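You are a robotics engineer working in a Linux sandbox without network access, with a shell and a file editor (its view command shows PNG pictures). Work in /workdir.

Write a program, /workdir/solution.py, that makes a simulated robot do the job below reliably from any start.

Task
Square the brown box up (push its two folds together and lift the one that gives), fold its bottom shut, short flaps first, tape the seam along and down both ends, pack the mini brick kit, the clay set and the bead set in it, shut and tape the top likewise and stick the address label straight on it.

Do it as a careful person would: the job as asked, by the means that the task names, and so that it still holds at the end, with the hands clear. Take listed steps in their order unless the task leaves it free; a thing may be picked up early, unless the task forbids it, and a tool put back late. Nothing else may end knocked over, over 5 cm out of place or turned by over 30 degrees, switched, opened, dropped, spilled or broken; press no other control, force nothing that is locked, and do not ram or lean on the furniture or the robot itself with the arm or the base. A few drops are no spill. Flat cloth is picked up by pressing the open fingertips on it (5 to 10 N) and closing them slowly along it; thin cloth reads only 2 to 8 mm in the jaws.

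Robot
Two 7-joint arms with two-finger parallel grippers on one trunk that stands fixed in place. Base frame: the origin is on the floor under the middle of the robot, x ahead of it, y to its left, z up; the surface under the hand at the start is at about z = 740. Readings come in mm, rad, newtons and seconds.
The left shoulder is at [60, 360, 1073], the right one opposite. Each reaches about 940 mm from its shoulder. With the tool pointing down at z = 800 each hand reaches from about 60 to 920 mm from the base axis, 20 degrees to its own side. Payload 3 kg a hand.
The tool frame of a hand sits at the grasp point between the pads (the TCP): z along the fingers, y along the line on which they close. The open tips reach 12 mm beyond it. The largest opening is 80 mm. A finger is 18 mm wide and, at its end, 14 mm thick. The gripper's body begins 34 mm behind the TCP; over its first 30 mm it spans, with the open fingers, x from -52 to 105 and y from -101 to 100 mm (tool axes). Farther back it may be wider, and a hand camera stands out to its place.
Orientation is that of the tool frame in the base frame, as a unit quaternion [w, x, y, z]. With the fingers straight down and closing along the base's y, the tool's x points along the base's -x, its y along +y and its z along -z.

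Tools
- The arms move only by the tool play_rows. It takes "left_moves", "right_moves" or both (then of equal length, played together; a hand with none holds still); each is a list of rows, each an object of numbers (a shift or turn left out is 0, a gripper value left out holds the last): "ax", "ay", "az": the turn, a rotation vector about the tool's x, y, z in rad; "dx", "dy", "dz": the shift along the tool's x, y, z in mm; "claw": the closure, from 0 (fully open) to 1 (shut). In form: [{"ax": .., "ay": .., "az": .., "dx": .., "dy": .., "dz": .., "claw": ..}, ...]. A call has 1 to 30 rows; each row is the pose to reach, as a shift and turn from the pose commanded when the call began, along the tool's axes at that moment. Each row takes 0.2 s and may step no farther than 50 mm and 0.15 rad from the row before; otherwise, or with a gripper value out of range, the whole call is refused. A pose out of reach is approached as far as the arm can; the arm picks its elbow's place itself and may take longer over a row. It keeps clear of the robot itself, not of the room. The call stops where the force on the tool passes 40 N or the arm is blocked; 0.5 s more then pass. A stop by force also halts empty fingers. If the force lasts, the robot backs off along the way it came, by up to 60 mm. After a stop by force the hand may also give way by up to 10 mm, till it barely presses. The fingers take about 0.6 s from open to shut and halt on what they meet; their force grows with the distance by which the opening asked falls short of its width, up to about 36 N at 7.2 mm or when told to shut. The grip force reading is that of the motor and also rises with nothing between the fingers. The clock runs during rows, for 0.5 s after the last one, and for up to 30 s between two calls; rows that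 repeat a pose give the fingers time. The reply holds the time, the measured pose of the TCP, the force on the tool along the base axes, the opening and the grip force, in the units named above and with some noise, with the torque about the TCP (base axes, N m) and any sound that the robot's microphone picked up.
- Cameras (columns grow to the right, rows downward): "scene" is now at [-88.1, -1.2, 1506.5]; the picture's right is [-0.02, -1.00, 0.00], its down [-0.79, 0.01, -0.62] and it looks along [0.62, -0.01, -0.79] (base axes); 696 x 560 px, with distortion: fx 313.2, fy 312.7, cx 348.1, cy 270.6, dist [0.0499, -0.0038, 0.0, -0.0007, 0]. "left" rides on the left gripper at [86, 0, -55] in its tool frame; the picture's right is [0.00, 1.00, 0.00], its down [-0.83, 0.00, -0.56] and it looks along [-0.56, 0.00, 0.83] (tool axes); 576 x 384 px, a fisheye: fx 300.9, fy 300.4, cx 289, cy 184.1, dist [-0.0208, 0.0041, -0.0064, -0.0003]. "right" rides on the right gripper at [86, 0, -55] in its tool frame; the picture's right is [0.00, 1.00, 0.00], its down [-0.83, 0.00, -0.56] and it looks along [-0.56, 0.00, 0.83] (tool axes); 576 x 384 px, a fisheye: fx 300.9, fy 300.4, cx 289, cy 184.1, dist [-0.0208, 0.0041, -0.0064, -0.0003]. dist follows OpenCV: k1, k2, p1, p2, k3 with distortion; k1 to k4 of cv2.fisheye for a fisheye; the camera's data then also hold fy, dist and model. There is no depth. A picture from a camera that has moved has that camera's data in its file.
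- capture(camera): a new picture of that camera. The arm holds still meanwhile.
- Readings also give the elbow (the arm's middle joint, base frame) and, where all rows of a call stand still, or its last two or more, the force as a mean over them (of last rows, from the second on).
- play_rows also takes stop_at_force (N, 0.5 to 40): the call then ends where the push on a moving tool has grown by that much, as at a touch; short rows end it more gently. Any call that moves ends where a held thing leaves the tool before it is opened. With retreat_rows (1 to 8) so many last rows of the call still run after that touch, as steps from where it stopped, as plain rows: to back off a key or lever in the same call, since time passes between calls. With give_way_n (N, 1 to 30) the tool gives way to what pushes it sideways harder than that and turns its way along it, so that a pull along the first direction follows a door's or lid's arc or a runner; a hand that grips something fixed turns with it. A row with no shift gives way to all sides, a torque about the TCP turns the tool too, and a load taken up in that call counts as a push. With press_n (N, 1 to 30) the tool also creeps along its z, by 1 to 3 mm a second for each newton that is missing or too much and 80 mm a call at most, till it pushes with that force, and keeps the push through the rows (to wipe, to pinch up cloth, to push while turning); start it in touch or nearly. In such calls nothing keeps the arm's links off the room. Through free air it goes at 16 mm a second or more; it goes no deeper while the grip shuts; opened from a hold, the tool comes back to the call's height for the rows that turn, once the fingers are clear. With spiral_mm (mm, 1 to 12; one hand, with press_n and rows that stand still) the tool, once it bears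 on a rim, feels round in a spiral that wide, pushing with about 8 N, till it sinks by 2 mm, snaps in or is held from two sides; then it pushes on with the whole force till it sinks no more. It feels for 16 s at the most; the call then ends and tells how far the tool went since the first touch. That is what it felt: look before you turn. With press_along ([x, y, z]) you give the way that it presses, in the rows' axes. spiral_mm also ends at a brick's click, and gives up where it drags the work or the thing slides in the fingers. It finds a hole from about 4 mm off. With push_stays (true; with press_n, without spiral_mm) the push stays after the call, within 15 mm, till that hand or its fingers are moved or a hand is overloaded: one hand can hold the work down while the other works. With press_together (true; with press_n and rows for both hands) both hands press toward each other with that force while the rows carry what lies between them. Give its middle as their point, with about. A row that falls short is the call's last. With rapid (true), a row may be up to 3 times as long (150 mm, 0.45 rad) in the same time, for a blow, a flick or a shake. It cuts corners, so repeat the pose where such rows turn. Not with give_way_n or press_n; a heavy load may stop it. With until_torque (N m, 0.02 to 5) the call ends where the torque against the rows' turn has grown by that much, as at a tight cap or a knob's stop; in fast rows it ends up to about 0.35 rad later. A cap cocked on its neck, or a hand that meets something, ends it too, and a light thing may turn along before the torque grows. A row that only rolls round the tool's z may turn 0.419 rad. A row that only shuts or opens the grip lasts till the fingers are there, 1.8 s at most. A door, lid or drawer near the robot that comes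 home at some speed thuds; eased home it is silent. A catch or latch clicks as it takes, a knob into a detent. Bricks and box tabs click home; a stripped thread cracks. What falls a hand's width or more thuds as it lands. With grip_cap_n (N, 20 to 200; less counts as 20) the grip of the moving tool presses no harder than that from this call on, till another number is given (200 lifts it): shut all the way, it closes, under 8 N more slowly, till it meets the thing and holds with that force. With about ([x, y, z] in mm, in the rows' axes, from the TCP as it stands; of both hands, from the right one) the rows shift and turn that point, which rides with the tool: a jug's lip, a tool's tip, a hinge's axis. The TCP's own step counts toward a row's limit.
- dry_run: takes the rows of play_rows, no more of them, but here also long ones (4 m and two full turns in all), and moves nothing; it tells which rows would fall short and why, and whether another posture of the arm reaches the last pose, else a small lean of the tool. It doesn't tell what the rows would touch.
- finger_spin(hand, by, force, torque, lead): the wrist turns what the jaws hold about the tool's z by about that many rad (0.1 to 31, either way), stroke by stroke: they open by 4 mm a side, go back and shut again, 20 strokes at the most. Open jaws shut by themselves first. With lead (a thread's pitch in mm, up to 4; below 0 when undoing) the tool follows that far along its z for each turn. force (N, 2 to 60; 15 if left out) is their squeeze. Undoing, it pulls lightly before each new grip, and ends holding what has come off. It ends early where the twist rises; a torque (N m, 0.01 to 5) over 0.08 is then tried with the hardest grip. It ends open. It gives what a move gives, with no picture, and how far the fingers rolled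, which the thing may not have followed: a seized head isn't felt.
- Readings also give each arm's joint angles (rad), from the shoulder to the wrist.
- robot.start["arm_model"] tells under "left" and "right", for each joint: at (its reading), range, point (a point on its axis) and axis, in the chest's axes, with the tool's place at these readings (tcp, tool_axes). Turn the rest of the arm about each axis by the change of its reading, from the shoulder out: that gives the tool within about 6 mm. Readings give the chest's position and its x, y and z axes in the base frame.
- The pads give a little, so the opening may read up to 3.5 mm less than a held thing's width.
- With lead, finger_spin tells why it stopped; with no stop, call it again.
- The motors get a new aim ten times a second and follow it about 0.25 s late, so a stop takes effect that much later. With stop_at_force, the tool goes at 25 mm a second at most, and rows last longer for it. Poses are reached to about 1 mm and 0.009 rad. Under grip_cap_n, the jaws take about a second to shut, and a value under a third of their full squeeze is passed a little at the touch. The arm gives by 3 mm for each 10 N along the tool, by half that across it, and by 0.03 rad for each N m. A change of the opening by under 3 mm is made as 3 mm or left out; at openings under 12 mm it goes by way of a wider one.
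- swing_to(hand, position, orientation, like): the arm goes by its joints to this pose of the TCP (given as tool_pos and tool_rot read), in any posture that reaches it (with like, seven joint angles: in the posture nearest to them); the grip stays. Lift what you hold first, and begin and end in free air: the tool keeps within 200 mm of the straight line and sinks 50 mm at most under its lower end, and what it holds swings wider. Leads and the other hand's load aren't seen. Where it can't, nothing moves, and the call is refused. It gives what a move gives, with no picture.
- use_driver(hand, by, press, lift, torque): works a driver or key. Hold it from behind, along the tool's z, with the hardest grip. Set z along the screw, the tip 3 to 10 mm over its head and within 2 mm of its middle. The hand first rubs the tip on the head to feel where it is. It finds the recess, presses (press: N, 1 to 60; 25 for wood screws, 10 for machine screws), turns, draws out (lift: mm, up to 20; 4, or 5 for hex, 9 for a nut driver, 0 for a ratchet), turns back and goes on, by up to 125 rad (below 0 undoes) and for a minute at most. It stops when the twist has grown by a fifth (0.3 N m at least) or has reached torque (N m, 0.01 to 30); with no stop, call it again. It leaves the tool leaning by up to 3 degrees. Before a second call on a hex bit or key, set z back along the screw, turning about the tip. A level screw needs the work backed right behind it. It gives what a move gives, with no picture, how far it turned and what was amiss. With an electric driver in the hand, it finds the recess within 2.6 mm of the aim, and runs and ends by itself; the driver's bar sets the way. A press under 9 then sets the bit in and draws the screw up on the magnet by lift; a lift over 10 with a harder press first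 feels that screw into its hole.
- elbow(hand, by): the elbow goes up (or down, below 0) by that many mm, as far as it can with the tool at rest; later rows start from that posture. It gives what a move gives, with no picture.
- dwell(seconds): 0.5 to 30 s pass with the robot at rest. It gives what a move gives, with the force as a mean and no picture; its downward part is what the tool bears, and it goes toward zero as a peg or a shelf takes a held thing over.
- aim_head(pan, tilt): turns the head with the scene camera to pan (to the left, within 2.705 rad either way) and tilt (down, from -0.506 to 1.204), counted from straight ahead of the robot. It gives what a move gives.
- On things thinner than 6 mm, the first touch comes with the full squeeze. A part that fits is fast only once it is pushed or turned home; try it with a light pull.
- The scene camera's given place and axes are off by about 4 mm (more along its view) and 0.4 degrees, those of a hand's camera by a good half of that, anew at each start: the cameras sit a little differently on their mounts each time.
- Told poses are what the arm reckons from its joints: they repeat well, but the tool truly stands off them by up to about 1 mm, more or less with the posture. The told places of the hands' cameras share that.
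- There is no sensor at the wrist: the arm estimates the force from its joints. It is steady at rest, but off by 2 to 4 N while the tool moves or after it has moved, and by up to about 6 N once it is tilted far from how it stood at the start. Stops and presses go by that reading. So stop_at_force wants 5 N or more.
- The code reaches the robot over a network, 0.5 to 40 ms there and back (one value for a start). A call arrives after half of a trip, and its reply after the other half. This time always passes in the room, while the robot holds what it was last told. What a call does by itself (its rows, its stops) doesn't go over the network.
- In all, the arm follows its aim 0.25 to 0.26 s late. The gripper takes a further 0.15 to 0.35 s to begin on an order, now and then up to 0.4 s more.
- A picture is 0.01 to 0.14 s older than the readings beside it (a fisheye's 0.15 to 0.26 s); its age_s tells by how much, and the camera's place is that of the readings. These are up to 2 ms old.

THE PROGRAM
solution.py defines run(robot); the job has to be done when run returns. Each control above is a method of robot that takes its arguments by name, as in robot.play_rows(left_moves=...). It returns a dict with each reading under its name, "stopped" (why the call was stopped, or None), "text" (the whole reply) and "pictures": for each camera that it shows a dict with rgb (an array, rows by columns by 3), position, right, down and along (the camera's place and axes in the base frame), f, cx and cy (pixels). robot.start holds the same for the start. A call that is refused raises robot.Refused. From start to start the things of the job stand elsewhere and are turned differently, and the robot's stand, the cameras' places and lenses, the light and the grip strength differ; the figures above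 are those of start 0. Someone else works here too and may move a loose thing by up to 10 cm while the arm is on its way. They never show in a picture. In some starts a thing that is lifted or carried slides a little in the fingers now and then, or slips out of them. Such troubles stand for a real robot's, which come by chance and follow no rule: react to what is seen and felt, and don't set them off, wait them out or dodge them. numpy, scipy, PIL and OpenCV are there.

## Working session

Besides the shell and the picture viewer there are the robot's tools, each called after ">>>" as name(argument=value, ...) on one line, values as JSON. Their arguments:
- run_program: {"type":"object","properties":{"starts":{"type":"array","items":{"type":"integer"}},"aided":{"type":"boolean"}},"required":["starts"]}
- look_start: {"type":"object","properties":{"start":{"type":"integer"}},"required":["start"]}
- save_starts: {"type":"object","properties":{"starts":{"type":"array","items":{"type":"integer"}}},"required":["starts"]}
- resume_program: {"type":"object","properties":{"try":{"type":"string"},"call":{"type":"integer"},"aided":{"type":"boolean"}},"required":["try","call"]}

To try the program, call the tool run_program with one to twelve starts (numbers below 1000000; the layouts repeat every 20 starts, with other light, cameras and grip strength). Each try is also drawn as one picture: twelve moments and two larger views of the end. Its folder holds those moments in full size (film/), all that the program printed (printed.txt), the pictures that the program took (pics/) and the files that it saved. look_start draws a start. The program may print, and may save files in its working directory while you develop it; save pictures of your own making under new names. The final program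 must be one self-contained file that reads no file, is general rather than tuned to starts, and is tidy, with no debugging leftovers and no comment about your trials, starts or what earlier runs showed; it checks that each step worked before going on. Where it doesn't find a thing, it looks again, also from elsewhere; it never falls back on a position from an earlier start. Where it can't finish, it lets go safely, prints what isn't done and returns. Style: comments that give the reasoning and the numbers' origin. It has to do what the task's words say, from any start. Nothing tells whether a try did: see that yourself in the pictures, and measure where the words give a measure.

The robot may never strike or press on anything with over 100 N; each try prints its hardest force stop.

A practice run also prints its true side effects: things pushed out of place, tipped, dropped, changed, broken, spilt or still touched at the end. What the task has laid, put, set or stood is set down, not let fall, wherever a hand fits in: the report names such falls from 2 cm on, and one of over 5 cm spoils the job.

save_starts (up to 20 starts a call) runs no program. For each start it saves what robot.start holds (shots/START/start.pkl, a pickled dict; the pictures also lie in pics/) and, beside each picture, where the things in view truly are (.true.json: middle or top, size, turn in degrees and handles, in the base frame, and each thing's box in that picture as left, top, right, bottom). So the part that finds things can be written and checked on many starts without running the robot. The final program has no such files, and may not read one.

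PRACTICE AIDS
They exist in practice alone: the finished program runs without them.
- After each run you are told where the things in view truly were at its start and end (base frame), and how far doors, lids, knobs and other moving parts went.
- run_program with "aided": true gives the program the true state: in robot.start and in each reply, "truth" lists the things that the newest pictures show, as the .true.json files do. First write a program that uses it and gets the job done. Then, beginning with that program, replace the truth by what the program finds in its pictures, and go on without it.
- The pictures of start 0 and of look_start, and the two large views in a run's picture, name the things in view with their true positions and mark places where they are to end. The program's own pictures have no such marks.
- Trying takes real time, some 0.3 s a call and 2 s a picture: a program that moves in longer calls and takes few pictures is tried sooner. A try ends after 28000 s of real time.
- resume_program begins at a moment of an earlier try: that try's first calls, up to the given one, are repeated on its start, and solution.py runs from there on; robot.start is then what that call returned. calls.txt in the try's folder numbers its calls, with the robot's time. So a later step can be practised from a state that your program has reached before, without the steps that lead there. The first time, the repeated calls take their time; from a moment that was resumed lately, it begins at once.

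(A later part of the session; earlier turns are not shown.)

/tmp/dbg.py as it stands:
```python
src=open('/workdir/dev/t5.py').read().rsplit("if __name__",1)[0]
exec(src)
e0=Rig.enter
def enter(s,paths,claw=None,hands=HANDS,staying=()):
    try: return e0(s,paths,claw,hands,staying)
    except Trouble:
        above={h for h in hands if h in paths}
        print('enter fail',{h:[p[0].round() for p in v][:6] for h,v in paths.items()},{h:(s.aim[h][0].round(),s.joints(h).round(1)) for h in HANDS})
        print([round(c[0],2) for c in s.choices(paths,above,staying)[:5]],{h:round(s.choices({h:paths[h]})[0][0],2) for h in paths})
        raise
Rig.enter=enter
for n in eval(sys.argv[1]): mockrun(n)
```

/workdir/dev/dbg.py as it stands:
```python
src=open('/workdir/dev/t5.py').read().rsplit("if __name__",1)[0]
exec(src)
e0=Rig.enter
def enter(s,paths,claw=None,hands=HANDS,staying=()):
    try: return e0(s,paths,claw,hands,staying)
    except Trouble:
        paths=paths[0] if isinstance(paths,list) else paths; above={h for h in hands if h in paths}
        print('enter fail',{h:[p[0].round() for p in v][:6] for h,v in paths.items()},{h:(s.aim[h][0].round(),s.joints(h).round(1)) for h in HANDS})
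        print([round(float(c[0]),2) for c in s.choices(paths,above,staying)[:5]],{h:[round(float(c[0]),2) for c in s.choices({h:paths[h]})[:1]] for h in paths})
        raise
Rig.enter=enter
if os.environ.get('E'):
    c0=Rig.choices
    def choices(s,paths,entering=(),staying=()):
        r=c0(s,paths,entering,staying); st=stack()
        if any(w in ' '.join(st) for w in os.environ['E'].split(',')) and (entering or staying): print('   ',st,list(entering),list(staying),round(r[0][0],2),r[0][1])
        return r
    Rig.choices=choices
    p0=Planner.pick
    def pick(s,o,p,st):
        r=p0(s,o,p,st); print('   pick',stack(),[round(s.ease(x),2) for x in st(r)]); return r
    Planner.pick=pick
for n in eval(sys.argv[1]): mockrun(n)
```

```bash
cd /workdir && sed -n 401,800p src/8_job.py
```

```text
    def turn_bottom_up(self):
        if self.box.tilt == 90:
            self.carry(self.plan.to_bottom_work(self.box))

    def lay_down(self):
        if self.box.tilt == 180:
            self.carry(self.plan.to_side(self.box))

    def stand_up(self):
        if self.box.tilt == 90:
            self.carry(self.plan.to_upright(self.box))

    def bring_near(self):
        """Draws the upright box to its work place by one flap."""
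        rig, goal = self.rig, self.plan.top_work(self.box)

        def way(hand, end):
            boxes = [self.box.moved(self.box.place + (goal.place - self.box.place) * share) for share in np.linspace(0, 1, 5)]
            return alone(hand, [pinch_flap(self.box, hand, end, 70)] + [pinch_flap(box, hand, end) for box in boxes])

        hand, end = max(itertools.product(HANDS, (1, -1)), key=lambda grip: self.plan.ease(way(*grip)))
        self.make_room(goal.room(), goal)
        self.approach(lambda: way(hand, end), 0.3)
        path = way(hand, end)[hand]
        rig.move({hand: path[:2]}, 20)
        rig.grip(hand, 1)
        rig.move({hand: path[2:]}, 10)
        rig.grip(hand, 0.5)
        rig.go({hand: shifted(path[-1], Z * 70)}, 25)
        self.box = self.box.moved(goal.place)
        self.see_box()

    # ------------------------------------------------------------------------------ the flaps
    def fold_short_flaps(self):
        """Folds both short flaps in as far as there is room under them, so that they stay down."""
        rig, empty = self.rig, self.box.tilt == 180
        if not empty:
            self.see_box()
        track = SHORT_TRACK + (DEEP_TRACK if empty else [(34, -16)])
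        self.approach(lambda: both(short_flaps(self.box, track)), 0)
        poses = short_flaps(self.box, track)
        rig.move(both(poses[:2]), 25)
        rig.move(both(poses[2:]), 6)
        rig.call("dwell", seconds=1.5)
        rig.move(both(poses[:6:-1] + short_flaps(self.box, [(35, 0), (35, 60)])), 12)
        self.box.flaps[self.box.upper][:2] = 95 if empty else 67

    def hold_down(self, hand, pose, force, first=-3.0):
        """Lowers a hand toward pose(0) till it presses with that force.  It has to get there, within 5 mm."""
        rig, depth = self.rig, first
        while depth < 12:
            rig.go({hand: pose(depth)})
            missing = force - (rig.force(hand)[2] - self.unloaded[hand])
            if missing < 1.5:
                break
            depth += np.clip(0.25 * missing, 1, 2.5)  # the arm gives by about 0.25 mm a newton
        if abs(rig.pose(hand)[0][2] - pose(0)[0][2]) > 5:
            raise Trouble("the flaps do not lie flat")
        return depth

    def unload(self, *hands):
        """Notes what the hands' force readings are in free air."""
        self.unloaded.update({hand: self.rig.force(hand)[2] for hand in hands})

    def press_far_flap(self):
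        self.hold_down("right", lambda depth: far_flap(self.box, [(46, 14 - depth)])[0], 16, 6)

    def fold_long_flaps(self):
        rig = self.rig

        def left_first():
            """The left arm keeps its posture till the tape is on, so it chooses first."""
            rig.untangle(["right"])
            rig.enter(shutting(self.box, self.gun.place), 0, hands=["left"])
            return ["left"]

        self.see_box()
        if not self.plan.can_shut(self.box):
            self.carry(self.plan.back_to_work(self.box))
        self.approach(lambda: long_flaps(self.box), {"left": 0, "right": 0.7}, left_first)
        left, right = long_flaps(self.box).values()
        if self.box.splayed:
            count = len(SCOOP_TRACK) + 1
            rig.go({"left": left[1]}, 8)
            rig.move({"right": right[:3]}, 30)
            self.unload("right")
            rig.move({"right": right[3:count]}, 8)
            self.press_far_flap()
            rig.move({"left": left[count:count + 3]}, 25)
            self.unload("left")
            self.take_over(left[count + 3:])
        else:
            count = len(LONG_TRACK)
            rig.move({"left": left[:2], "right": right[:2]}, 25)
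            self.unload(*HANDS)
            rig.move({"left": left[2:count], "right": right[2:count]}, 6)
            self.press_far_flap()
            self.take_over(left[count:])

    def take_over(self, way):
        """The left hand brings the near flap down and takes the far one over from the right hand."""
        rig, box = self.rig, self.box
        rig.move({"left": way}, 8)
        depth = self.hold_down("left", lambda depth: near_flap(box, 90, depth), 15)
        rig.go({"right": shifted(rig.aim["right"], Z * 45 + box.v * 25)}, 12)
        self.hold_down("left", lambda depth: near_flap(box, 90, depth), 19, depth)
        box.flaps[box.upper] = 90
        # The box may have crept meanwhile, and tape takes only within about 15 mm of the seam.
        rig.enter({"right": [shifted(vantage(box.place, "right"), (70, 110, 30))]}, 0.2)
        seen, match = box.refit(rig.look("scene", "right"), spread=6.0, loose=0.5)
        if match > 0.5:
            self.box = seen

    # ------------------------------------------------------------------------------ taping
    def gun_seated(self):
        """The handle reads 22 mm in the jaws, and more when it has turned or slid in them."""
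        return abs(self.rig.opening("right") - 22) < 1.2

    def take_gun(self, paths, staying=()):
        """Grips the gun by its handle, in a posture from which the right arm can follow paths()."""
        rig = self.rig
        for _ in range(5):
            rig.enter(paths(), 0.2, [hand for hand in HANDS if hand not in staying], staying)
            rig.go({"right": grasp_at(self.gun.place, (GUN_GRIP + Z * 110, lean(X)))})
            before = self.gun.place
            if not self.gun.find(rig.look("right")):
                rig.rise(["right"])
                self.gun.find(rig.look("right", "scene"))
                continue
            if apart(self.gun.place, before) > 18:
                continue
            # The fingers come down behind the roll and go up to it; 4 mm too far only shifts the gun.
            pose, ahead = grasp_at(self.gun.place, GUN_GRASP), heading(self.gun.place[2])
            try:
                rig.go({"right": shifted(pose, Z * 45 - ahead * 14)})
                rig.move({"right": [shifted(pose, -ahead * 14)]}, stop_at_force=12)
                rig.grip("right", 0.6)
                rig.go({"right": shifted(pose, ahead * 4)}, 4)
                rig.grip("right", 1)
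            except Stopped:
                rig.grip("right", 0.2)
                continue
            if self.gun_seated():
                self.gun_home = self.gun.place if self.gun_home is None else self.gun_home
                self.held["right"] = (gun_way(self.box, self.gun_home) + gun_over(self.box))[::-1]
                rig.move({"right": gun_way(self.box, self.gun.place)[1:]}, 25)
                return
            rig.grip("right", 0.2)
        raise Trouble("the tape gun could not be picked up")

    def fetch_gun(self):
        self.take_gun(lambda: taping(self.box, self.gun.place), ["left"])

    def roller(self, along, up, facing, pitch, depth):
        """The gun's roller on the point (along, up) of a face, the hand aimed `depth` mm past it.

        `facing` is the way the face looks: 0 toward +u, 90 up, 180 toward -u.
        """
        normal = self.box.u * cosd(facing) + Z * sind(facing)
        return {"right": shifted(gun_pose(self.box, along, up, pitch), normal * (ROLLER_RADIUS - depth))}

    def gun_load(self):
        """Force and torque on the gun hand, each in units of its reading's scatter (1.3 N, 0.12 N m), and its opening."""
        return np.r_[self.rig.force("right") / 1.3, self.rig.torque("right") / 0.12, self.rig.opening("right")]

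    def roller_push(self, facing):
        """The push on the roller that best explains the change in force and torque.

        A weak grip is prised open by 4 N across the gun and then pushes no harder, so opening counts as push too.
        """
        normal, change = self.box.u * cosd(facing) + Z * sind(facing), self.gun_load() - self.rest
        lever = self.rig.aim["right"][1] @ GUN_GRASP[1].T @ (GUN_ROLLER - GUN_GRIP) / 1000
        per_newton = np.r_[normal / 1.3, np.cross(lever, normal) / 0.12]
        return change[:6] @ per_newton / (per_newton @ per_newton) + 2.5 * max(change[6] - 0.1, 0)

    def roll(self, stations, facing, start, force=7):
        """Feels for a face from the depth `start` on, then rolls through stations (along, up, pitch) with 7 N.

        The hand gives by 0.25 mm a newton, and by 1.1 mm more when the push is across the 190 mm long gun.
        """
        rig, depth = self.rig, start

        def give(pitch):
            return 0.25 + 1.1 * cosd(pitch + facing - 80) ** 2

        along, up, pitch = stations[0]
        for _ in range(14):
            rig.go(self.roller(along, up, facing, pitch, depth), 9)
            if self.roller_push(facing) > 5:
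                break
            depth += max(1.2, 2 * give(pitch))
        else:
            raise Trouble("the tape gun did not meet the box")
        touch = depth - give(pitch) * self.roller_push(facing)
        for along, up, pitch in stations:
            depth = touch + force * give(pitch)
            rig.go(self.roller(along, up, facing, pitch, depth), 9)
            touch += np.clip((force - self.roller_push(facing)) * give(pitch) * 0.5, -2, 1.2)
        return touch

    def start_tape(self):
        """Lays the tape up the first end and far enough along the seam to hold the flaps."""
        rig = self.rig
        over = gun_over(self.box)
        down = [self.roller(-HALF_LONG, -LEG, 0, FIRST_PITCH, depth)["right"] for depth in (-30, -10)]
        for way, pace in ((over[:1], 35), (over[1:], 35), (down, 25)):
            rig.move({"right": way}, pace)
            if not self.gun_seated():
                raise Trouble("the tape gun has slipped in the fingers")
        self.rest, rig.sounds = self.gun_load(), ""
        touch = self.roll([(-HALF_LONG, up, FIRST_PITCH) for up in np.linspace(-LEG, -4, 5)], 0, -6)
        if "rip" not in rig.sounds:  # tape rips off the roll only where it takes
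            rig.go(self.roller(-HALF_LONG, -4, 0, FIRST_PITCH, -30), 15)
            raise Trouble("the tape did not take on the box's end")
        # Pressed round the corner, the roller would catch on the ends of the long flaps.
        rig.move(both([self.roller(-HALF_LONG, -3, 0, FIRST_PITCH, touch)]
                      + [self.roller(touch - HALF_LONG, 0, facing, FIRST_PITCH - facing / 5, -1)
                         for facing in (10, 35, 62, 90)]), 6)
        self.touch = self.roll([(along, 0, 68) for along in (-117, -110, -103, -96)], 90, -0.5, 10)

    def make_way(self):
        """The tape holds the flaps now, so the left hand moves off the seam and only keeps the box in place."""
        rig, box = self.rig, self.box
        rig.move({"left": [shifted(rig.aim["left"], Z * 16), beside_seam(box, 18), beside_seam(box, 8)]}, 12)
        self.unload("left")
        self.hold_down("left", lambda depth: beside_seam(box, -depth), 16)

    def finish_tape(self):
        rig = self.rig
        rig.sounds = ""
        touch = self.roll([(along, 0, np.interp(along, (-96, 118), (68, 40))) for along in np.linspace(-96, 118, 13)],
                          90, self.touch + 2, 9)
        self.seam_taped = rig.sounds.count("rip") >= 8  # of the 10 or 11 that the seam's length makes
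        rig.move(both([self.roller(HALF_LONG, -touch, facing, np.interp(facing, (90, 180), (40, LAST_PITCH)), -depth)
                       for facing, depth in ((90, 0), (115, 1), (145, 3), (180, 4))]
                      + [self.roller(HALF_LONG, -10, 180, LAST_PITCH, -4)]), 6)
        self.rest = self.gun_load()
        for force in (7, 11):  # tape rips off the roll every 20 mm, but only where it takes
            touch = self.roll([(HALF_LONG, up, LAST_PITCH) for up in (-10, -20)], 180, -2, force)
            rig.sounds = ""
            self.touch = self.roll([(HALF_LONG, up, LAST_PITCH) for up in np.linspace(-20, -LEG, 4)], 180, touch + 1, force)
            if "rip" in rig.sounds:
                break

    def cut_tape(self):
        """Tips the gun till its blade is heard to cut."""
        rig, box = self.rig, self.box
        for pitch in (16, 24, *range(30, 66, 5)):
            rig.go(self.roller(HALF_LONG, -LEG, 180, pitch, self.touch + 3))
            if "snap" in rig.sounds or self.roller_push(180) > 15:
                break
        rig.go(self.roller(HALF_LONG, -LEG, 180, pitch, -40), 12)
        rig.go({"right": raised(gun_way(box, self.gun_home)[-1], box.top[2])}, 25)
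        rig.go({"left": beside_seam(box, 60)}, 15)
        if not (self.seam_taped and "rip" in rig.sounds and "snap" in rig.sounds):
            raise Trouble("the tape was not laid all the way and cut")

    def return_gun(self):
        """Puts the gun back where it was taken from, also when it has fallen on the way."""
        if self.gun_home is None:
            return
        if "right" not in self.held and apart(self.gun.place, self.gun_home) > 25:
            self.take_gun(lambda: alone("right", gun_way(self.box, self.gun.place) + gun_way(self.box, self.gun_home)[::-1]))
        if "right" in self.held:
            self.check_grip("right", self.gun)
            self.put_back("right", 42)
        self.gun.place = self.gun_home
        self.gun_home = None

    # ------------------------------------------------------------------------------ the label
    def peel_label(self):
        """Takes the label off its feeder.  Gives the hand that holds it and the way round that hand is."""
        rig = self.rig
        self.see_box()
        for _ in range(5):
            hand, side = max(itertools.product(HANDS, (1, -1)), key=lambda grip: (grip[0] == "left") * 0.01 + min(
                self.plan.ease(alone(grip[0], peeling(self.label.place, grip[1]))), 0.1))
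            way = peeling(self.label.place, side)
            rig.enter(alone(hand, way), 0.6)
            rig.go({hand: way[0]})
            if not self.still_there(self.label, hand):
                continue
            way = peeling(self.label.place, side)
            rig.move({hand: way[:4]}, 12)
            rig.grip(hand, 1)
            rig.move({hand: way[4:7]}, 8)
            rig.move({hand: way[7:]}, 25)
            if self.label.gone(rig.look(hand)):
                return hand, side
            rig.grip(hand, 0.6)
        raise Trouble("the label could not be taken off its feeder")

    def stick_label(self):
        rig = self.rig
        hand, side = self.peel_label()
        way = laying(self.box, hand, side)
        rig.enter(alone(hand, way))
        rig.move({hand: way[:2]}, 30)
        rig.move({hand: way[2:8]}, 6)
        rig.call("dwell", seconds=1)
        rig.grip(hand, 0.9)
        rig.move({hand: way[8:]}, 5)

    def press_label(self):
        """Dabs the label on all over with 10 N.  A stroke would drag the box along."""
        rig, box = self.rig, self.box

        def way(hand, end):
            return alone(hand, [on_label(box, end, along, height) for along, height in ((0, 25), (-45, 0), (45, 0))])

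        hand, end = max(itertools.product(HANDS, (1, -1)), key=lambda grip: self.plan.ease(way(*grip)))
        rig.enter(way(hand, end), 0.5)
        rig.move({hand: [on_label(box, end, 0, height) for height in (25, 6)]}, 25)
        self.unload(hand)
        depth = self.hold_down(hand, lambda depth: on_label(box, end, 0, -depth), 10)
        for claw, stops in ((0.5, (-24, -46, 24, 46)), (0.95, (38, 0, -38))):
            rig.go({hand: shifted(rig.aim[hand], Z * 10)}, 10)
            rig.grip(hand, claw)
            for along in stops:
                rig.move({hand: [raised(rig.aim[hand], box.top[2] + 20)]
                          + [on_label(box, end, along, height) for height in (8, 4, 2, 0, -depth / 2, -depth, -depth)]}, 12)
        rig.go({hand: shifted(rig.aim[hand], Z * 40)}, 20)

    def check_label(self):
        self.see_box()
        box = self.box
        stuck = Thing("address label", "white", [self.label.shape[0] + Z * (2 * HALF_HIGH - FEEDER_HEIGHT)])
        stuck.place = goal = vec(*label_middle(box)[:2], box.place[2])
        if not stuck.find(self.rig.look("scene", *HANDS)) or norm((stuck.place - goal)[:2]) > 25:
            raise Trouble("the label is not seen in its place on the box")
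        if abs(wrap(stuck.place[2] - goal[2], 180)) > 5:
            raise Trouble("the label is not straight")

    # ------------------------------------------------------------------------------ the whole
    def stages(self):
        """What has to be done, and the steps that do it.  A stage that fails is begun again."""
        tape = [self.fold_long_flaps, self.fetch_gun, self.start_tape, self.make_way, self.finish_tape, self.cut_tape]
        return [("find the things", [self.survey]),
                ("square the box up", [self.reach_folds, self.open_up, self.set_creases]),
                ("turn its bottom up", [self.turn_bottom_up]),
                ("fold the bottom's short flaps", [self.fold_short_flaps]),
                ("shut and tape the bottom", tape), ("put the tape gun back", [self.return_gun]),
                ("lay the box down", [self.lay_down]), ("stand it up", [self.stand_up]),
                ("draw it near", [self.bring_near]), ("open its top wide", [self.splay]),
                *[(f"pack the {name}", [self.pack_set]) for name in SETS],
                ("fold the top's short flaps", [self.fold_short_flaps]),
                ("shut and tape the top", tape), ("put the tape gun back", [self.return_gun]),
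                ("stick the label on", [self.stick_label]),
                ("press the label on", [self.press_label, self.check_label])]

    def clear_hands(self):
        """Puts back what a hand holds, while the other keeps still; then lifts the hands off the work and opens them."""
        rig = self.rig
        for hand in sorted(HANDS, key=lambda hand: hand not in self.held):
            with contextlib.suppress(Trouble, rig.robot.Refused):
                rig.go({hand: shifted(rig.pose(hand), Z * 30)}, 10)
            for release in (self.put_back, self.put_back, self.put_here):
                with contextlib.suppress(Trouble, rig.robot.Refused):
                    if hand in self.held and rig.opening(hand) > 8:
                        release(hand, 14)
            with contextlib.suppress(Trouble, rig.robot.Refused):
                rig.rise([hand])
                self.let_go(hand, 80)

    def look_again(self):
        """After a failure nothing is taken to be where it was."""
        self.search([self.gun] + [self.flat] * (self.box is None))
        if self.box:
            self.see_box(loose=25)
        self.return_gun()
        self.search(self.sets)

    def work(self):
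        stages = self.stages()
        for done, (what, steps) in enumerate(stages):
            for attempt in range(3):
                try:
                    if attempt:
                        self.look_again()
                    for step in steps:
                        step()
                    break
                except (Trouble, self.rig.robot.Refused) as trouble:
                    print(f"Could not {what}: {trouble}.")
                    self.clear_hands()
            else:
                print("Not done: " + "; ".join(what for what, _ in stages[done:]) + ".")
                return
        print("The box is packed, taped and labelled.")


def run(robot):
    Job(robot).work()
```

```bash
sleep 200; cat /tmp/all.txt; cat /tmp/a.txt /tmp/b.txt | cut -c1-300; cat /workdir/dev/build.py
```

```text
 0 [ 440 -180   68] guns [ 460 -200   90] [ 430 -150   68] clL(room 2) beR brL clR beR guns | sim 625s swings 17 cpu 22
 2 clL slide[-15.  30.   0.] [ 440 -180   68] guns [ 480 -140   90] [ 430 -150   68] brR clR beR guns | sim 638s swings 25 cpu 25
 4 [ 470 -180   68] guns [ 500 -240   90] [ 470 -120   68] brL clL beR gun | sim 591s swings 16 cpu 17
 6 brR [ 440 -180   68] gun drag[ 0. 60.  0.] beL [ 480 -200   90] lim14=0.00 [ 430 -150   68] beL brR clR beL guns | sim 686s swings 29 cpu 29
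 8 brL slide[-30.   0.   8.] [ 440 -180   68] guns [ 480 -180   90] [ 430 -150   68] brL clR beL guns | sim 635s swings 25 cpu 19
10 [ 440 -180   68] guns [ 480 -180   90] [ 430 -150   68] brL clR beL(room 3) guns | sim 599s swings 22 cpu 16
12 [ 440 -180   68] gun [ 480 -180  100] [ 430 -210   61] brL clR beR guns | sim 606s swings 25 cpu 23
14 [ 440 -180   68] guns [ 480 -160   90] [ 430 -150   68] brL clR beL(room 4) guns | sim 610s swings 24 cpu 16
16 slide[  0. -15.   0.] [ 440 -180   68] guns beR [ 480 -180   90] [ 430 -150   68] beR brL clR beR guns | sim 645s swings 20 cpu 21
 1 [ 440 -180   68] guns [ 460 -180   90] [ 430 -150   68] brL clR beR guns | sim 597s swings 20 cpu 18
 3 slide[-15.   0.   0.] [ 420 -150   68] guns [ 480 -160   90] [ 420 -150   68] beL brR clR beL guns | sim 644s swings 25 cpu 28
 5 slide[ 0. 30.  0.] [ 440 -180   68] guns [ 460 -180   90] [ 430 -210   61] brL clR beL guns | sim 607s swings 20 cpu 25
 7 [ 440 -180   68] guns [ 480 -220   90] [ 430 -150   68] brR clR beL guns | sim 587s swings 17 cpu 17
 9 slide[  0. -15.   8.] clL slide[0. 0. 8.] [ 430 -180   68] gap6=30 guns [ 480 -180   90] lim14=0.05 [ 410 -150   68] beL brR clR beL guns | sim 691s swings 32 cpu 34
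11 [ 440 -180   68] guns [ 480 -180   90] [ 430 -150   68] beR brL clL beR guns | sim 630s swings 28 cpu 18
13 [ 440 -180   68] guns [ 480 -140   90] [ 430 -150   68] beR brL clR beR guns | sim 608s swings 20 cpu 17
15 [ 440 -180   68] guns [ 460 -160   90] drag[ 0. 40.  0.] beL [ 430 -150   68] beL brR drag[-20. -20.   0.] clR beL guns | sim 681s swings 28 cpu 20
17 slide[-15. -15.   0.] [ 440 -180   68] guns [ 480 -180   90] [ 430 -150   68] brL clR beR guns | sim 621s swings 25 cpu 18
"""build.py [stop=K] [from=runs/NNN_startN:K] [extra=file] [final]"""
import sys,glob,pickle,base64,os
a=dict((x.split('=')+[''])[:2] for x in sys.argv[1:])
s='\n\n'.join(open(f).read().rstrip('\n')+'\n' for f in sorted(glob.glob('/workdir/src/[1-9]_*.py')))
if 'final' not in a:
    res=None
    if 'from' in a:
        d,k=a['from'].split(':'); d=d if d.startswith('runs') else 'runs/'+d
        m=pickle.load(open(f'/workdir/{d}/marks.pkl','rb'))[int(k)]; m=pickle.dumps({**pickle.loads(m),**({'k':int(a['k'])} if 'k' in a else {})}); res=base64.b64encode(m).decode(); print('resume',d,'call',pickle.loads(m)['n'])
    s+=open('/workdir/dev/harness.py').read()+f"RESUME={res!r}\nSTOP={a.get('stop',99)}\nRETRY={a.get('retry',1)}\n"
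    if 'extra' in a: s+=open(a['extra']).read()
compile(s,'solution.py','exec'); open('/workdir/solution.py','w').write(s); os.system('date +%T')
```

```bash
sleep 20; tail -2 /tmp/a.txt /tmp/b.txt | cut -c1-400; cd /workdir; cat dev/harness.py; python dev/build.py
```

```text
# ================================================================================== DEV HARNESS
import pickle, base64, time, traceback, sys, builtins
np.set_printoptions(suppress=True, precision=1, linewidth=220)
LOG = open('log.txt', 'w')
def log(*a):
    LOG.write(' '.join(str(x) for x in a).replace('np.float64', '') + '\n'); LOG.flush()
class Proxy:
    def __init__(s, robot, n, T):
        s.r = robot; s.n = n; s.T = T; s.Refused = robot.Refused; s.start = dict(robot.start); s.note(s.start); s.clock = s.start.get('clock', 0); s.last = s.start
    def note(s, r):
        for t in r.get('truth') or []: s.T[t['name']] = t
    def __getattr__(s, name):
        f = getattr(s.r, name)
        def g(**k):
            fr = sys._getframe(1); where = []
            while fr:
                if fr.f_code.co_name not in ('call', 'g', '<lambda>', 'run', '<module>', 'move', 'go') and fr.f_locals.get('self').__class__.__name__ in ('Job', 'Rig'): where.append(fr.f_code.co_name)
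                fr = fr.f_back
            try: r = f(**k)
            except s.r.Refused as e:
                log('   REFUSED', name, e); raise
            s.n += 1
            for t in r.get('truth') or []:
                old = s.T.get(t['name'])
                if old and t['name'] in ('red tape gun', 'mini brick kit', 'clay set', 'bead set', 'label feeder', 'brown box'):
                    d = norm(np.subtract(t['centre'], old['centre'])); rr = r if 'left_tool_pos' in r else s.last
                    near = min(norm(np.subtract(rr[h + '_tool_pos'], old['centre'])) for h in HANDS)
                    if d > 15 and max(rr[h + '_finger_force'] for h in HANDS) < 4 and (t['name'] != 'brown box' or max(norm(rr[h + '_ft_force']) for h in HANDS) < 6 and where[:1] not in (['carry'], ['open_up'], ['set_creases'])):
                        log(f"   MOVED {t['name']} {old['centre']} -> {t['centre']} yaw {old['yaw']}->{t['yaw']} tilt {t.get('tilt')} hand at {near:.0f}")
            s.note(r)
            if name == 'play_rows' and 'left_joint angles' in s.last: record('rows', k, {h: (s.last[h + '_joint angles'], r[h + '_joint angles'], s.rig.aim[h]) for h in HANDS}, r['stopped'] or 'out of reach' in r['text'])
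            if name == 'dry_run':
                log(f'  #{s.n} dry', *k, r['text'][:330] if 'short' in r['text'] else 'ok'); return r
            if name == 'capture': log(f'  #{s.n} capture', k['camera']); return r
            s.clock = r['clock']; s.last = r
            o = f"  #{s.n} {r['clock']:.0f}s {where[0] if where else ''}{'' if name == 'play_rows' else ' ' + name}"
            for h in HANDS:
                if h + '_moves' in k or k.get('hand') == h or norm(r[h + '_ft_force']) > 6:
                    o += f" {h[0].upper()}{np.round(r[h + '_tool_pos']).astype(int)} F{np.round(r[h + '_ft_force']).astype(int)} w{r[h + '_grip_width']:.1f}"
                    if norm(r[h + '_wrist_torque']) > .45: o += f" T{np.array(r[h + '_wrist_torque'])}"
            for t in r.get('truth') or []:
                for h in HANDS:
                    if t['name'] in ('red tape gun', 'mini brick kit', 'clay set', 'bead set', 'address label') and r[h + '_finger_force'] > 4:
                        w, x, y, z = r[h + '_tool_rot']; d = (np.array(t['centre']) - r[h + '_tool_pos']) @ Rotation.from_quat([x, y, z, w]).as_matrix()
                        if norm(d) < 90: o += f" {t['name'][-3:]}@{np.round(d).astype(int)} y{t['yaw']:.0f} t{t.get('tilt', 0):.0f} g{r[h + '_finger_force']:.0f}"
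            (cl, rl), (cr, rr) = (s.arms[h].balls(np.array([r[h + '_joint angles']])) for h in HANDS); d = cdist(cl[0], cr[0]) - rl[:, None] - rr
            bad = r['stopped'] or 'out of reach' in r['text']
            if d.min() < 40 or bad: o += f" gap{d.min():.0f}{tuple(int(x) for x in np.unravel_index(d.argmin(), d.shape))}"
            if bad or name == 'swing_to': o += ''.join(f" q{h[0]}{np.array(r[h + '_joint angles'])}" for h in HANDS if bad or h == k['hand'])
            if r['stopped']: o += ' STOP ' + str(r['stopped'])
            for line in r['text'].splitlines():
                if line.startswith('heard') or 'out of reach' in line: o += ' | ' + line[:420]
            log(o + ' ' + s.brief())
            return r
        return g
    def brief(s):
        if 'brown box left wall' not in s.T: return ''
        T = s.T; o = f"box{np.round(T['brown box']['centre']).astype(int)} y{T['brown box']['yaw']:.0f} w{T['brown box left wall']['now']:.0f} "
        for end in ('bottom', 'top'):
            o += end[0] + ','.join(f"{T[k]['now']:.0f}" if k in T else '?' for k in (f'brown box {w} {end} flap' for w in ('left', 'right', 'back', 'front'))) + ' '
        o = o.replace('  ', ' ')
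        if o == getattr(s, 'said', None): return ''
        s.said = o; return o
    def box_place(s):
        T = s.T
        if not all(f'brown box {w} wall' in T for w in ('back',)): return None
        a, b = np.array(T['brown box']['centre']), np.array(T['brown box back wall']['centre'])
        return np.r_[(a + b) / 2, T['brown box']['yaw'], T['brown box']['tilt']]
TRUE_NAMES = {'brown box': 'brown box', 'brick kit': 'mini brick kit', 'tape gun': 'red tape gun', 'leaflet': 'box leaflet'}
def true_place(k, g):
    c = vec(*g['centre'][:2], g['yaw'])
    if k == 'brown box': c[:2] += 85 * heading(c[2])[:2]; c[2] += 180
    if k == 'box leaflet': c[2] += 90; c[:2] -= 92 * heading(c[2])[:2]
    if k == 'address label': c[2] += 270
    return c
RECORD = open('record.pkl', 'wb')
def record(*a): pickle.dump(a, RECORD); RECORD.flush()
def instrument(P):
    v0 = View.__init__
    def init(self, pic, balls, cast=None, shift=0.0):
        v0(self, pic, balls, cast, shift); self.n = P.n; record('view', P.n, {k: v for k, v in pic.items() if k != 'rgb'}, balls, cast, shift)
    View.__init__ = init
    f0 = Thing.find
    def find(self, views):
        record('find', self.name, self.place, [v.n for v in views], dict(P.T))
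        t = time.process_time(); ok = f0(self, views); k = TRUE_NAMES.get(self.name, self.name); o = f'  find {self.name}: {self.place if ok else "NO"} ({time.process_time() - t:.1f}s)'
        if ok and k in P.T:
            e = self.place - true_place(k, P.T[k]); e[2] = wrap(e[2], 180); o += f' err {e}'
        log(o); return ok
    Thing.find = find
    r0 = Box.refit
    def refit(self, views, *a, **k):
        record('refit', freeze(self), [v.n for v in views], a, k, dict(P.T))
        box, match = r0(self, views, *a, **k)
        log(f'  refit {self.place} -> {box.place} skew {box.skew:.1f} flaps {box.flaps.round()} match {match:.2f} true {P.box_place()}'); return box, match
    Box.refit = refit
def run(robot):
    state = pickle.loads(base64.b64decode(RESUME)) if RESUME else None
    P = Proxy(robot, state['n'] if state else 0, state['T'] if state else {})
    if state:
        P.start.update({k: v for k, v in state['last'].items() if k not in P.start}); P.start['arm_model'] = state['arm_model']
    job = Job(P); P.rig = job.rig; P.arms = job.rig.arms; instrument(P)
    if state:
        job.__dict__.update(thaw(state['job'])); job.rig.aim, job.rig.casts, job.rig.first = state['aim'], state['casts'], state['first']; job.rig.shifts = state.get('shifts', {})
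    first = state['k'] if state else 0; marks = {}; stages0 = job.stages; skip = [first]
    class Halt(BaseException): pass
    def mark(k):
        marks.setdefault(k, pickle.dumps(dict(k=k, n=P.n, T=P.T, job=freeze({a: b for a, b in job.__dict__.items() if a not in ('rig', 'stages', 'clear_hands')}), aim=job.rig.aim, casts=job.rig.casts, shifts=job.rig.shifts, first=job.rig.first,
                                     arm_model=P.start['arm_model'], last={a: b for a, b in P.last.items() if a not in ('pictures', 'truth')})))
        pickle.dump(marks, open('marks.pkl', 'wb'))
    def wrapped(k, step):
        def f():
            if k < skip[0]: return
            skip[0] = 0; t = time.process_time(); mark(k)
            if k >= STOP: raise Halt
            log(f'== {k} {step.__name__} (call {P.n}, {P.clock:.0f}s)')
            try: step()
            except Exception as e:
                log(traceback.format_exc()); builtins.print(f'[{k} {step.__name__} call {P.n}]', end=' ')
                if not RETRY: builtins.print(repr(e)); raise Halt
                raise
            log(f'   cpu {time.process_time() - t:.1f}')
        return f
    count = itertools.count()
    job.stages = lambda: [(what, [wrapped(next(count), step) for step in steps]) for what, steps in stages0()]
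    try: job.work(); mark(next(count))
    except Halt: pass
    except Exception: log(traceback.format_exc()); builtins.print(traceback.format_exc()[-400:])
    if 'after' in globals(): after(job, P)
    log(f'== end (call {P.n}, {P.clock:.0f}s)')
def freeze(o):
    if isinstance(o, dict): return {k: freeze(v) for k, v in o.items()}
    if isinstance(o, list): return [freeze(v) for v in o]
    if type(o).__name__ in ('Thing', 'Label', 'Leaflet', 'Box', 'FlatBox'): return {'__class__': type(o).__name__, **o.__dict__}
    return o
def thaw(o):
    if isinstance(o, list): return [thaw(v) for v in o]
    if isinstance(o, dict) and '__class__' in o:
        if o['__class__'] == 'Box': return Box(o['place'], o['tilt'], o['flaps'], o['skew'])
        n = o['name']
        t = FlatBox() if n == 'brown box' else Label() if o['__class__'] == 'Label' else Leaflet() if o['__class__'] == 'Leaflet' else set_of(n) if n in SETS else Thing(n, o['colour'], o['shape'], o['body'])
        t.place = o['place']; return t
    if isinstance(o, dict): return {k: thaw(v) for k, v in o.items()}
    return o
08:32:06tail: option used in invalid context -- 2
```

```bash
cat /tmp/all.txt | grep -E "^ ?1[89] "; pgrep -fa dbg.py
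```

```text
(no output)
```

```bash
sleep 30; cat /tmp/all.txt | grep -E "^ ?1[89] "; pgrep -fa dbg.py; tail -n 2 /tmp/b.txt
```

```text
17 slide[-15. -15.   0.] [ 440 -180   68] guns [ 480 -180   90] [ 430 -150   68] brL clR beR guns | sim 621s swings 25 cpu 18
19 [ 440 -180   68] guns [ 480 -180   90] [ 430 -150   68] brL clR drag[-20. -20.   0.] beR guns | sim 620s swings 22 cpu 19
```

```bash
sleep 60; tail -n 2 /tmp/a.txt | cut -c1-900; pgrep -fa dbg.py; cat /workdir/dev/dbg.py
```

```text
16 slide[  0. -15.   0.] [ 440 -180   68] guns beR [ 480 -180   90] [ 430 -150   68] beR brL clR beR guns | sim 645s swings 20 cpu 21
18 slide[-30.  15.  16.] [ 450 -210   68] gap6=20 gun [ 500 -300  110] [ 490 -270   54] brR clR beL guns | sim 615s swings 20 cpu 96
src=open('/workdir/dev/t5.py').read().rsplit("if __name__",1)[0]
exec(src)
e0=Rig.enter
def enter(s,paths,claw=None,hands=HANDS,staying=()):
    try: return e0(s,paths,claw,hands,staying)
    except Trouble:
        paths=paths[0] if isinstance(paths,list) else paths; above={h for h in hands if h in paths}
        print('enter fail',{h:[p[0].round() for p in v][:6] for h,v in paths.items()},{h:(s.aim[h][0].round(),s.joints(h).round(1)) for h in HANDS})
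        print([round(float(c[0]),2) for c in s.choices(paths,above,staying)[:5]],{h:[round(float(c[0]),2) for c in s.choices({h:paths[h]})[:1]] for h in paths})
        raise
Rig.enter=enter
if os.environ.get('E'):
    c0=Rig.choices
    def choices(s,paths,entering=(),staying=()):
        r=c0(s,paths,entering,staying); st=stack()
        if any(w in ' '.join(st) for w in os.environ['E'].split(',')) and (entering or staying): print('   ',st,list(entering),list(staying),round(r[0][0],2),r[0][1])
        return r
    Rig.choices=choices
    p0=Planner.pick
    def pick(s,o,p,st):
        r=p0(s,o,p,st); print('   pick',stack(),[round(s.ease(x),2) for x in st(r)]); return r
    Planner.pick=pick
for n in eval(sys.argv[1]): mockrun(n)
```

>>> run_program(starts=[72,74,76,78,80,81,82,83,84,85,86,87], aided=true)

```text
start 72: the program ran to its end; ended at 806 s after 642 calls; force stops 0; side effects: none; picture: runs/060_start72/film.png
truly, at the start (base frame, mm): brown box middle [455.0, -199.0, 742.0], turned -100.0 degrees; mini brick kit middle [350.0, 79.0, 760.0], turned 106.0 degrees; brown box inside top [411.0, -191.0, 828.0], turned -100.0 degrees; clay set middle [458.0, 157.0, 760.0], turned 82.0 degrees; bead set middle [663.0, -345.0, 757.0], turned 149.0 degrees; address label middle [640.0, 80.0, 815.0], turned -66.0 degrees; label feeder middle [664.0, 91.0, 777.0], turned -66.0 degrees; brown box back top flap middle [517.0, -383.0, 752.0], turned to 0.0 degrees (shut 90.0, open 0.0); brown box back wall middle [424.0, -366.0, 752.0], turned to 178.0 degrees (shut 90.0, open 0.0); brown box front top flap middle [547.0, -216.0, 742.0], turned to 0.0 degrees (shut 90.0, open 0.0); brown box back bottom flap middle [332.0, -349.0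, 752.0], turned to 0.0 degrees (shut 90.0, open 0.0); brown box left top flap middle [550.0, -181.0, 749.0], turned to 0.0 degrees (shut 90.0, open 0.0); brown box left wall middle [461.0, -164.0, 749.0], turned to 2.0 degrees (shut 90.0, open 0.0); brown box front bottom flap middle [363.0, -182.0, 742.0], turned to 0.0 degrees (shut 90.0, open 0.0); brown box left bottom flap middle [373.0, -148.0, 749.0], turned to 0.0 degrees (shut 90.0, open 0.0); red tape gun middle [503.0, -622.0, 769.0], turned 32.0 degrees
truly, at the end (base frame, mm): brown box middle [510.0, -243.0, 792.0], turned -120.0 degrees; address label middle [382.0, -191.0, 845.0], turned 150.0 degrees; brown box left top flap middle [473.0, -135.0, 839.0], turned to 89.9 degrees (shut 90.0, open 0.0); brown box right top flap middle [393.0, -270.0, 839.0], turned to 89.9 degrees (shut 90.0, open 0.0); brown box left wall middle [494.0, -97.0, 792.0], turned to 88.1 degrees (shut 90.0, open 0.0); brown box front top flap middle [472.0, -222.0, 843.0], turned to 90.2 degrees (shut 90.0, open 0.0); brown box back top flap middle [394.0, -183.0, 843.0], turned to 90.2 degrees (shut 90.0, open 0.0); brown box right wall middle [372.0, -308.0, 792.0], turned to 88.1 degrees (shut 90.0, open 0.0); red tape gun middle [504.0, -624.0, 769.0], turned 34.0 degrees; label feeder middle [664.0, 91.0, 777.0], turned -66.0 degrees; brown box back wall middle [356.0, -161.0, 792.0], turned to 91.9 degrees (shut 90.0, open 0.0)
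truly, parts that move: brown box back top flap turns from 90 (shut) to 0 (open) degrees: 0 at the start, -82.7 to 90.3 on the way, 90.2 at the end; brown box back wall turns from 90 (shut) to 0 (open) degrees: 178 at the start, 45.4 to 178 on the way, 91.9 at the end; brown box front top flap turns from 90 (shut) to 0 (open) degrees: 0 at the start, -82 to 90.4 on the way, 90.2 at the end; brown box back bottom flap turns from 90 (shut) to 0 (open) degrees: 0 at the start, 0 to 90.4 on the way, 90 at the end; brown box left top flap turns from 90 (shut) to 0 (open) degrees: 0 at the start, 0 to 117.3 on the way, 89.9 at the end; brown box left wall turns from 90 (shut) to 0 (open) degrees: 2 at the start, 2 to 134.6 on the way, 88.1 at the end; brown box front bottom flap turns from 90 (shut) to 0 (open) degrees: 0 at the start, 0 to 90.4 on the way, 90 at the end; brown box left bottom flap turns from 90 (shut) to 0 (open) degrees: 0 at the start, 0 to 161.1 on the way, 89.7 at the end
The box is packed, taped and labelled.

start 74: the program ran to its end; ended at 831 s after 649 calls; force stops 0; side effects: none; picture: runs/060_start74/film.png
truly, at the start (base frame, mm): brown box middle [549.0, -15.0, 742.0], turned -64.0 degrees; mini brick kit middle [418.0, 356.0, 760.0], turned -161.0 degrees; brown box inside top [509.0, -35.0, 828.0], turned -64.0 degrees; clay set middle [454.0, 195.0, 760.0], turned -158.0 degrees; bead set middle [729.0, 137.0, 757.0], turned -4.0 degrees; address label middle [692.0, 251.0, 815.0], turned -87.0 degrees; brown box left bottom flap middle [453.0, -23.0, 749.0], turned to 0.0 degrees (shut 90.0, open 0.0); brown box front bottom flap middle [465.0, -56.0, 742.0], turned to 0.0 degrees (shut 90.0, open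 0.0); brown box left wall middle [534.0, 16.0, 749.0], turned to 2.0 degrees (shut 90.0, open 0.0); brown box back bottom flap middle [540.0, -209.0, 752.0], turned to 0.0 degrees (shut 90.0, open 0.0); brown box back wall middle [624.0, -168.0, 752.0], turned to 178.0 degrees (shut 90.0, open 0.0); brown box left top flap middle [615.0, 56.0, 749.0], turned to 0.0 degrees (shut 90.0, open 0.0); brown box front top flap middle [633.0, 26.0, 742.0], turned to 0.0 degrees (shut 90.0, open 0.0); brown box back top flap middle [708.0, -126.0, 752.0], turned to 0.0 degrees (shut 90.0, open 0.0); label feeder middle [717.0, 252.0, 777.0], turned -87.0 degrees; red tape gun middle [594.0, -440.0, 769.0], turned 19.0 degrees
truly, at the end (base frame, mm): brown box middle [509.0, -177.0, 792.0], turned -112.0 degrees; address label middle [388.0, -133.0, 845.0], turned 158.0 degrees; brown box left top flap middle [458.0, -74.0, 839.0], turned to 89.9 degrees (shut 90.0, open 0.0); brown box right top flap middle [398.0, -219.0, 839.0], turned to 89.9 degrees (shut 90.0, open 0.0); brown box left wall middle [473.0, -34.0, 792.0], turned to 88.6 degrees (shut 90.0, open 0.0); brown box front top flap middle [469.0, -161.0, 843.0], turned to 90.2 degrees (shut 90.0, open 0.0); brown box right wall middle [382.0, -260.0, 792.0], turned to 88.6 degrees (shut 90.0, open 0.0); brown box back top flap middle [387.0, -132.0, 843.0], turned to 90.2 degrees (shut 90.0, open 0.0); red tape gun middle [592.0, -437.0, 769.0], turned 20.0 degrees; brown box back wall middle [347.0, -116.0, 792.0], turned to 91.4 degrees (shut 90.0, open 0.0)
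truly, parts that move: brown box left bottom flap turns from 90 (shut) to 0 (open) degrees: 0 at the start, 0 to 164 on the way, 89.7 at the end; brown box front bottom flap turns from 90 (shut) to 0 (open) degrees: 0 at the start, 0 to 90.4 on the way, 90 at the end; brown box left wall turns from 90 (shut) to 0 (open) degrees: 2 at the start, 2 to 134.6 on the way, 88.6 at the end; brown box back bottom flap turns from 90 (shut) to 0 (open) degrees: 0 at the start, 0 to 90.5 on the way, 90 at the end; brown box back wall turns from 90 (shut) to 0 (open) degrees: 178 at the start, 45.4 to 178 on the way, 91.4 at the end; brown box left top flap turns from 90 (shut) to 0 (open) degrees: 0 at the start, -0.1 to 119.4 on the way, 89.9 at the end; brown box front top flap turns from 90 (shut) to 0 (open) degrees: 0 at the start, -82.2 to 90.5 on the way, 90.2 at the end; brown box back top flap turns from 90 (shut) to 0 (open) degrees: 0 at the start, -82.8 to 90.3 on the way, 90.2 at the end
The box is packed, taped and labelled.

start 76: the program ran to its end; ended at 861 s after 701 calls; force stops 0; side effects: none; picture: runs/060_start76/film.png
truly, at the start (base frame, mm): brown box middle [452.0, -43.0, 742.0], turned -96.0 degrees; mini brick kit middle [445.0, 237.0, 760.0], turned 88.0 degrees; brown box inside top [407.0, -38.0, 828.0], turned -96.0 degrees; clay set middle [548.0, 193.0, 760.0], turned 78.0 degrees; bead set middle [655.0, -250.0, 757.0], turned 125.0 degrees; address label middle [670.0, 152.0, 815.0], turned -70.0 degrees; brown box back top flap middle [527.0, -221.0, 752.0], turned to 0.0 degrees (shut 90.0, open 0.0); brown box back wall middle [434.0, -211.0, 752.0], turned to 178.0 degrees (shut 90.0, open 0.0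); brown box back bottom flap middle [341.0, -202.0, 752.0], turned to 0.0 degrees (shut 90.0, open 0.0); brown box front top flap middle [545.0, -52.0, 742.0], turned to 0.0 degrees (shut 90.0, open 0.0); brown box left top flap middle [545.0, -17.0, 749.0], turned to 0.0 degrees (shut 90.0, open 0.0); red tape gun middle [542.0, -513.0, 769.0], turned 18.0 degrees; brown box left wall middle [456.0, -8.0, 749.0], turned to 2.0 degrees (shut 90.0, open 0.0); label feeder middle [694.0, 161.0, 777.0], turned -70.0 degrees; brown box front bottom flap middle [359.0, -33.0, 742.0], turned to 0.0 degrees (shut 90.0, open 0.0); brown box left bottom flap middle [366.0, 2.0, 749.0], turned to 0.0 degrees (shut 90.0, open 0.0)
truly, at the end (base frame, mm): brown box middle [510.0, -181.0, 792.0], turned -112.0 degrees; address label middle [397.0, -137.0, 845.0], turned 159.0 degrees; brown box left top flap middle [459.0, -79.0, 839.0], turned to 89.9 degrees (shut 90.0, open 0.0); brown box right top flap middle [399.0, -224.0, 839.0], turned to 89.9 degrees (shut 90.0, open 0.0); brown box left wall middle [473.0, -38.0, 792.0], turned to 88.4 degrees (shut 90.0, open 0.0); brown box front top flap middle [470.0, -166.0, 843.0], turned to 90.2 degrees (shut 90.0, open 0.0); brown box right wall middle [384.0, -265.0, 792.0], turned to 88.4 degrees (shut 90.0, open 0.0); brown box back top flap middle [387.0, -138.0, 843.0], turned to 90.2 degrees (shut 90.0, open 0.0); red tape gun middle [543.0, -507.0, 769.0], turned 19.0 degrees; label feeder middle [694.0, 161.0, 777.0], turned -70.0 degrees; brown box back wall middle [347.0, -122.0, 792.0], turned to 91.6 degrees (shut 90.0, open 0.0)
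truly, parts that move: brown box back top flap turns from 90 (shut) to 0 (open) degrees: 0 at the start, -82.6 to 90.3 on the way, 90.2 at the end; brown box back wall turns from 90 (shut) to 0 (open) degrees: 178 at the start, 46 to 178 on the way, 91.6 at the end; brown box back bottom flap turns from 90 (shut) to 0 (open) degrees: 0 at the start, 0 to 90.5 on the way, 90 at the end; brown box front top flap turns from 90 (shut) to 0 (open) degrees: 0 at the start, -83 to 90.5 on the way, 90.2 at the end; brown box left top flap turns from 90 (shut) to 0 (open) degrees: 0 at the start, 0 to 122.7 on the way, 89.9 at the end; brown box left wall turns from 90 (shut) to 0 (open) degrees: 2 at the start, 2 to 134 on the way, 88.4 at the end; brown box front bottom flap turns from 90 (shut) to 0 (open) degrees: 0 at the start, 0 to 90.5 on the way, 90.2 at the end; brown box left bottom flap turns from 90 (shut) to 0 (open) degrees: 0 at the start, 0 to 165.8 on the way, 89.7 at the end
The box is packed, taped and labelled.

start 78: the program ran to its end; ended at 853 s after 662 calls; force stops 0; side effects: none; picture: runs/060_start78/film.png
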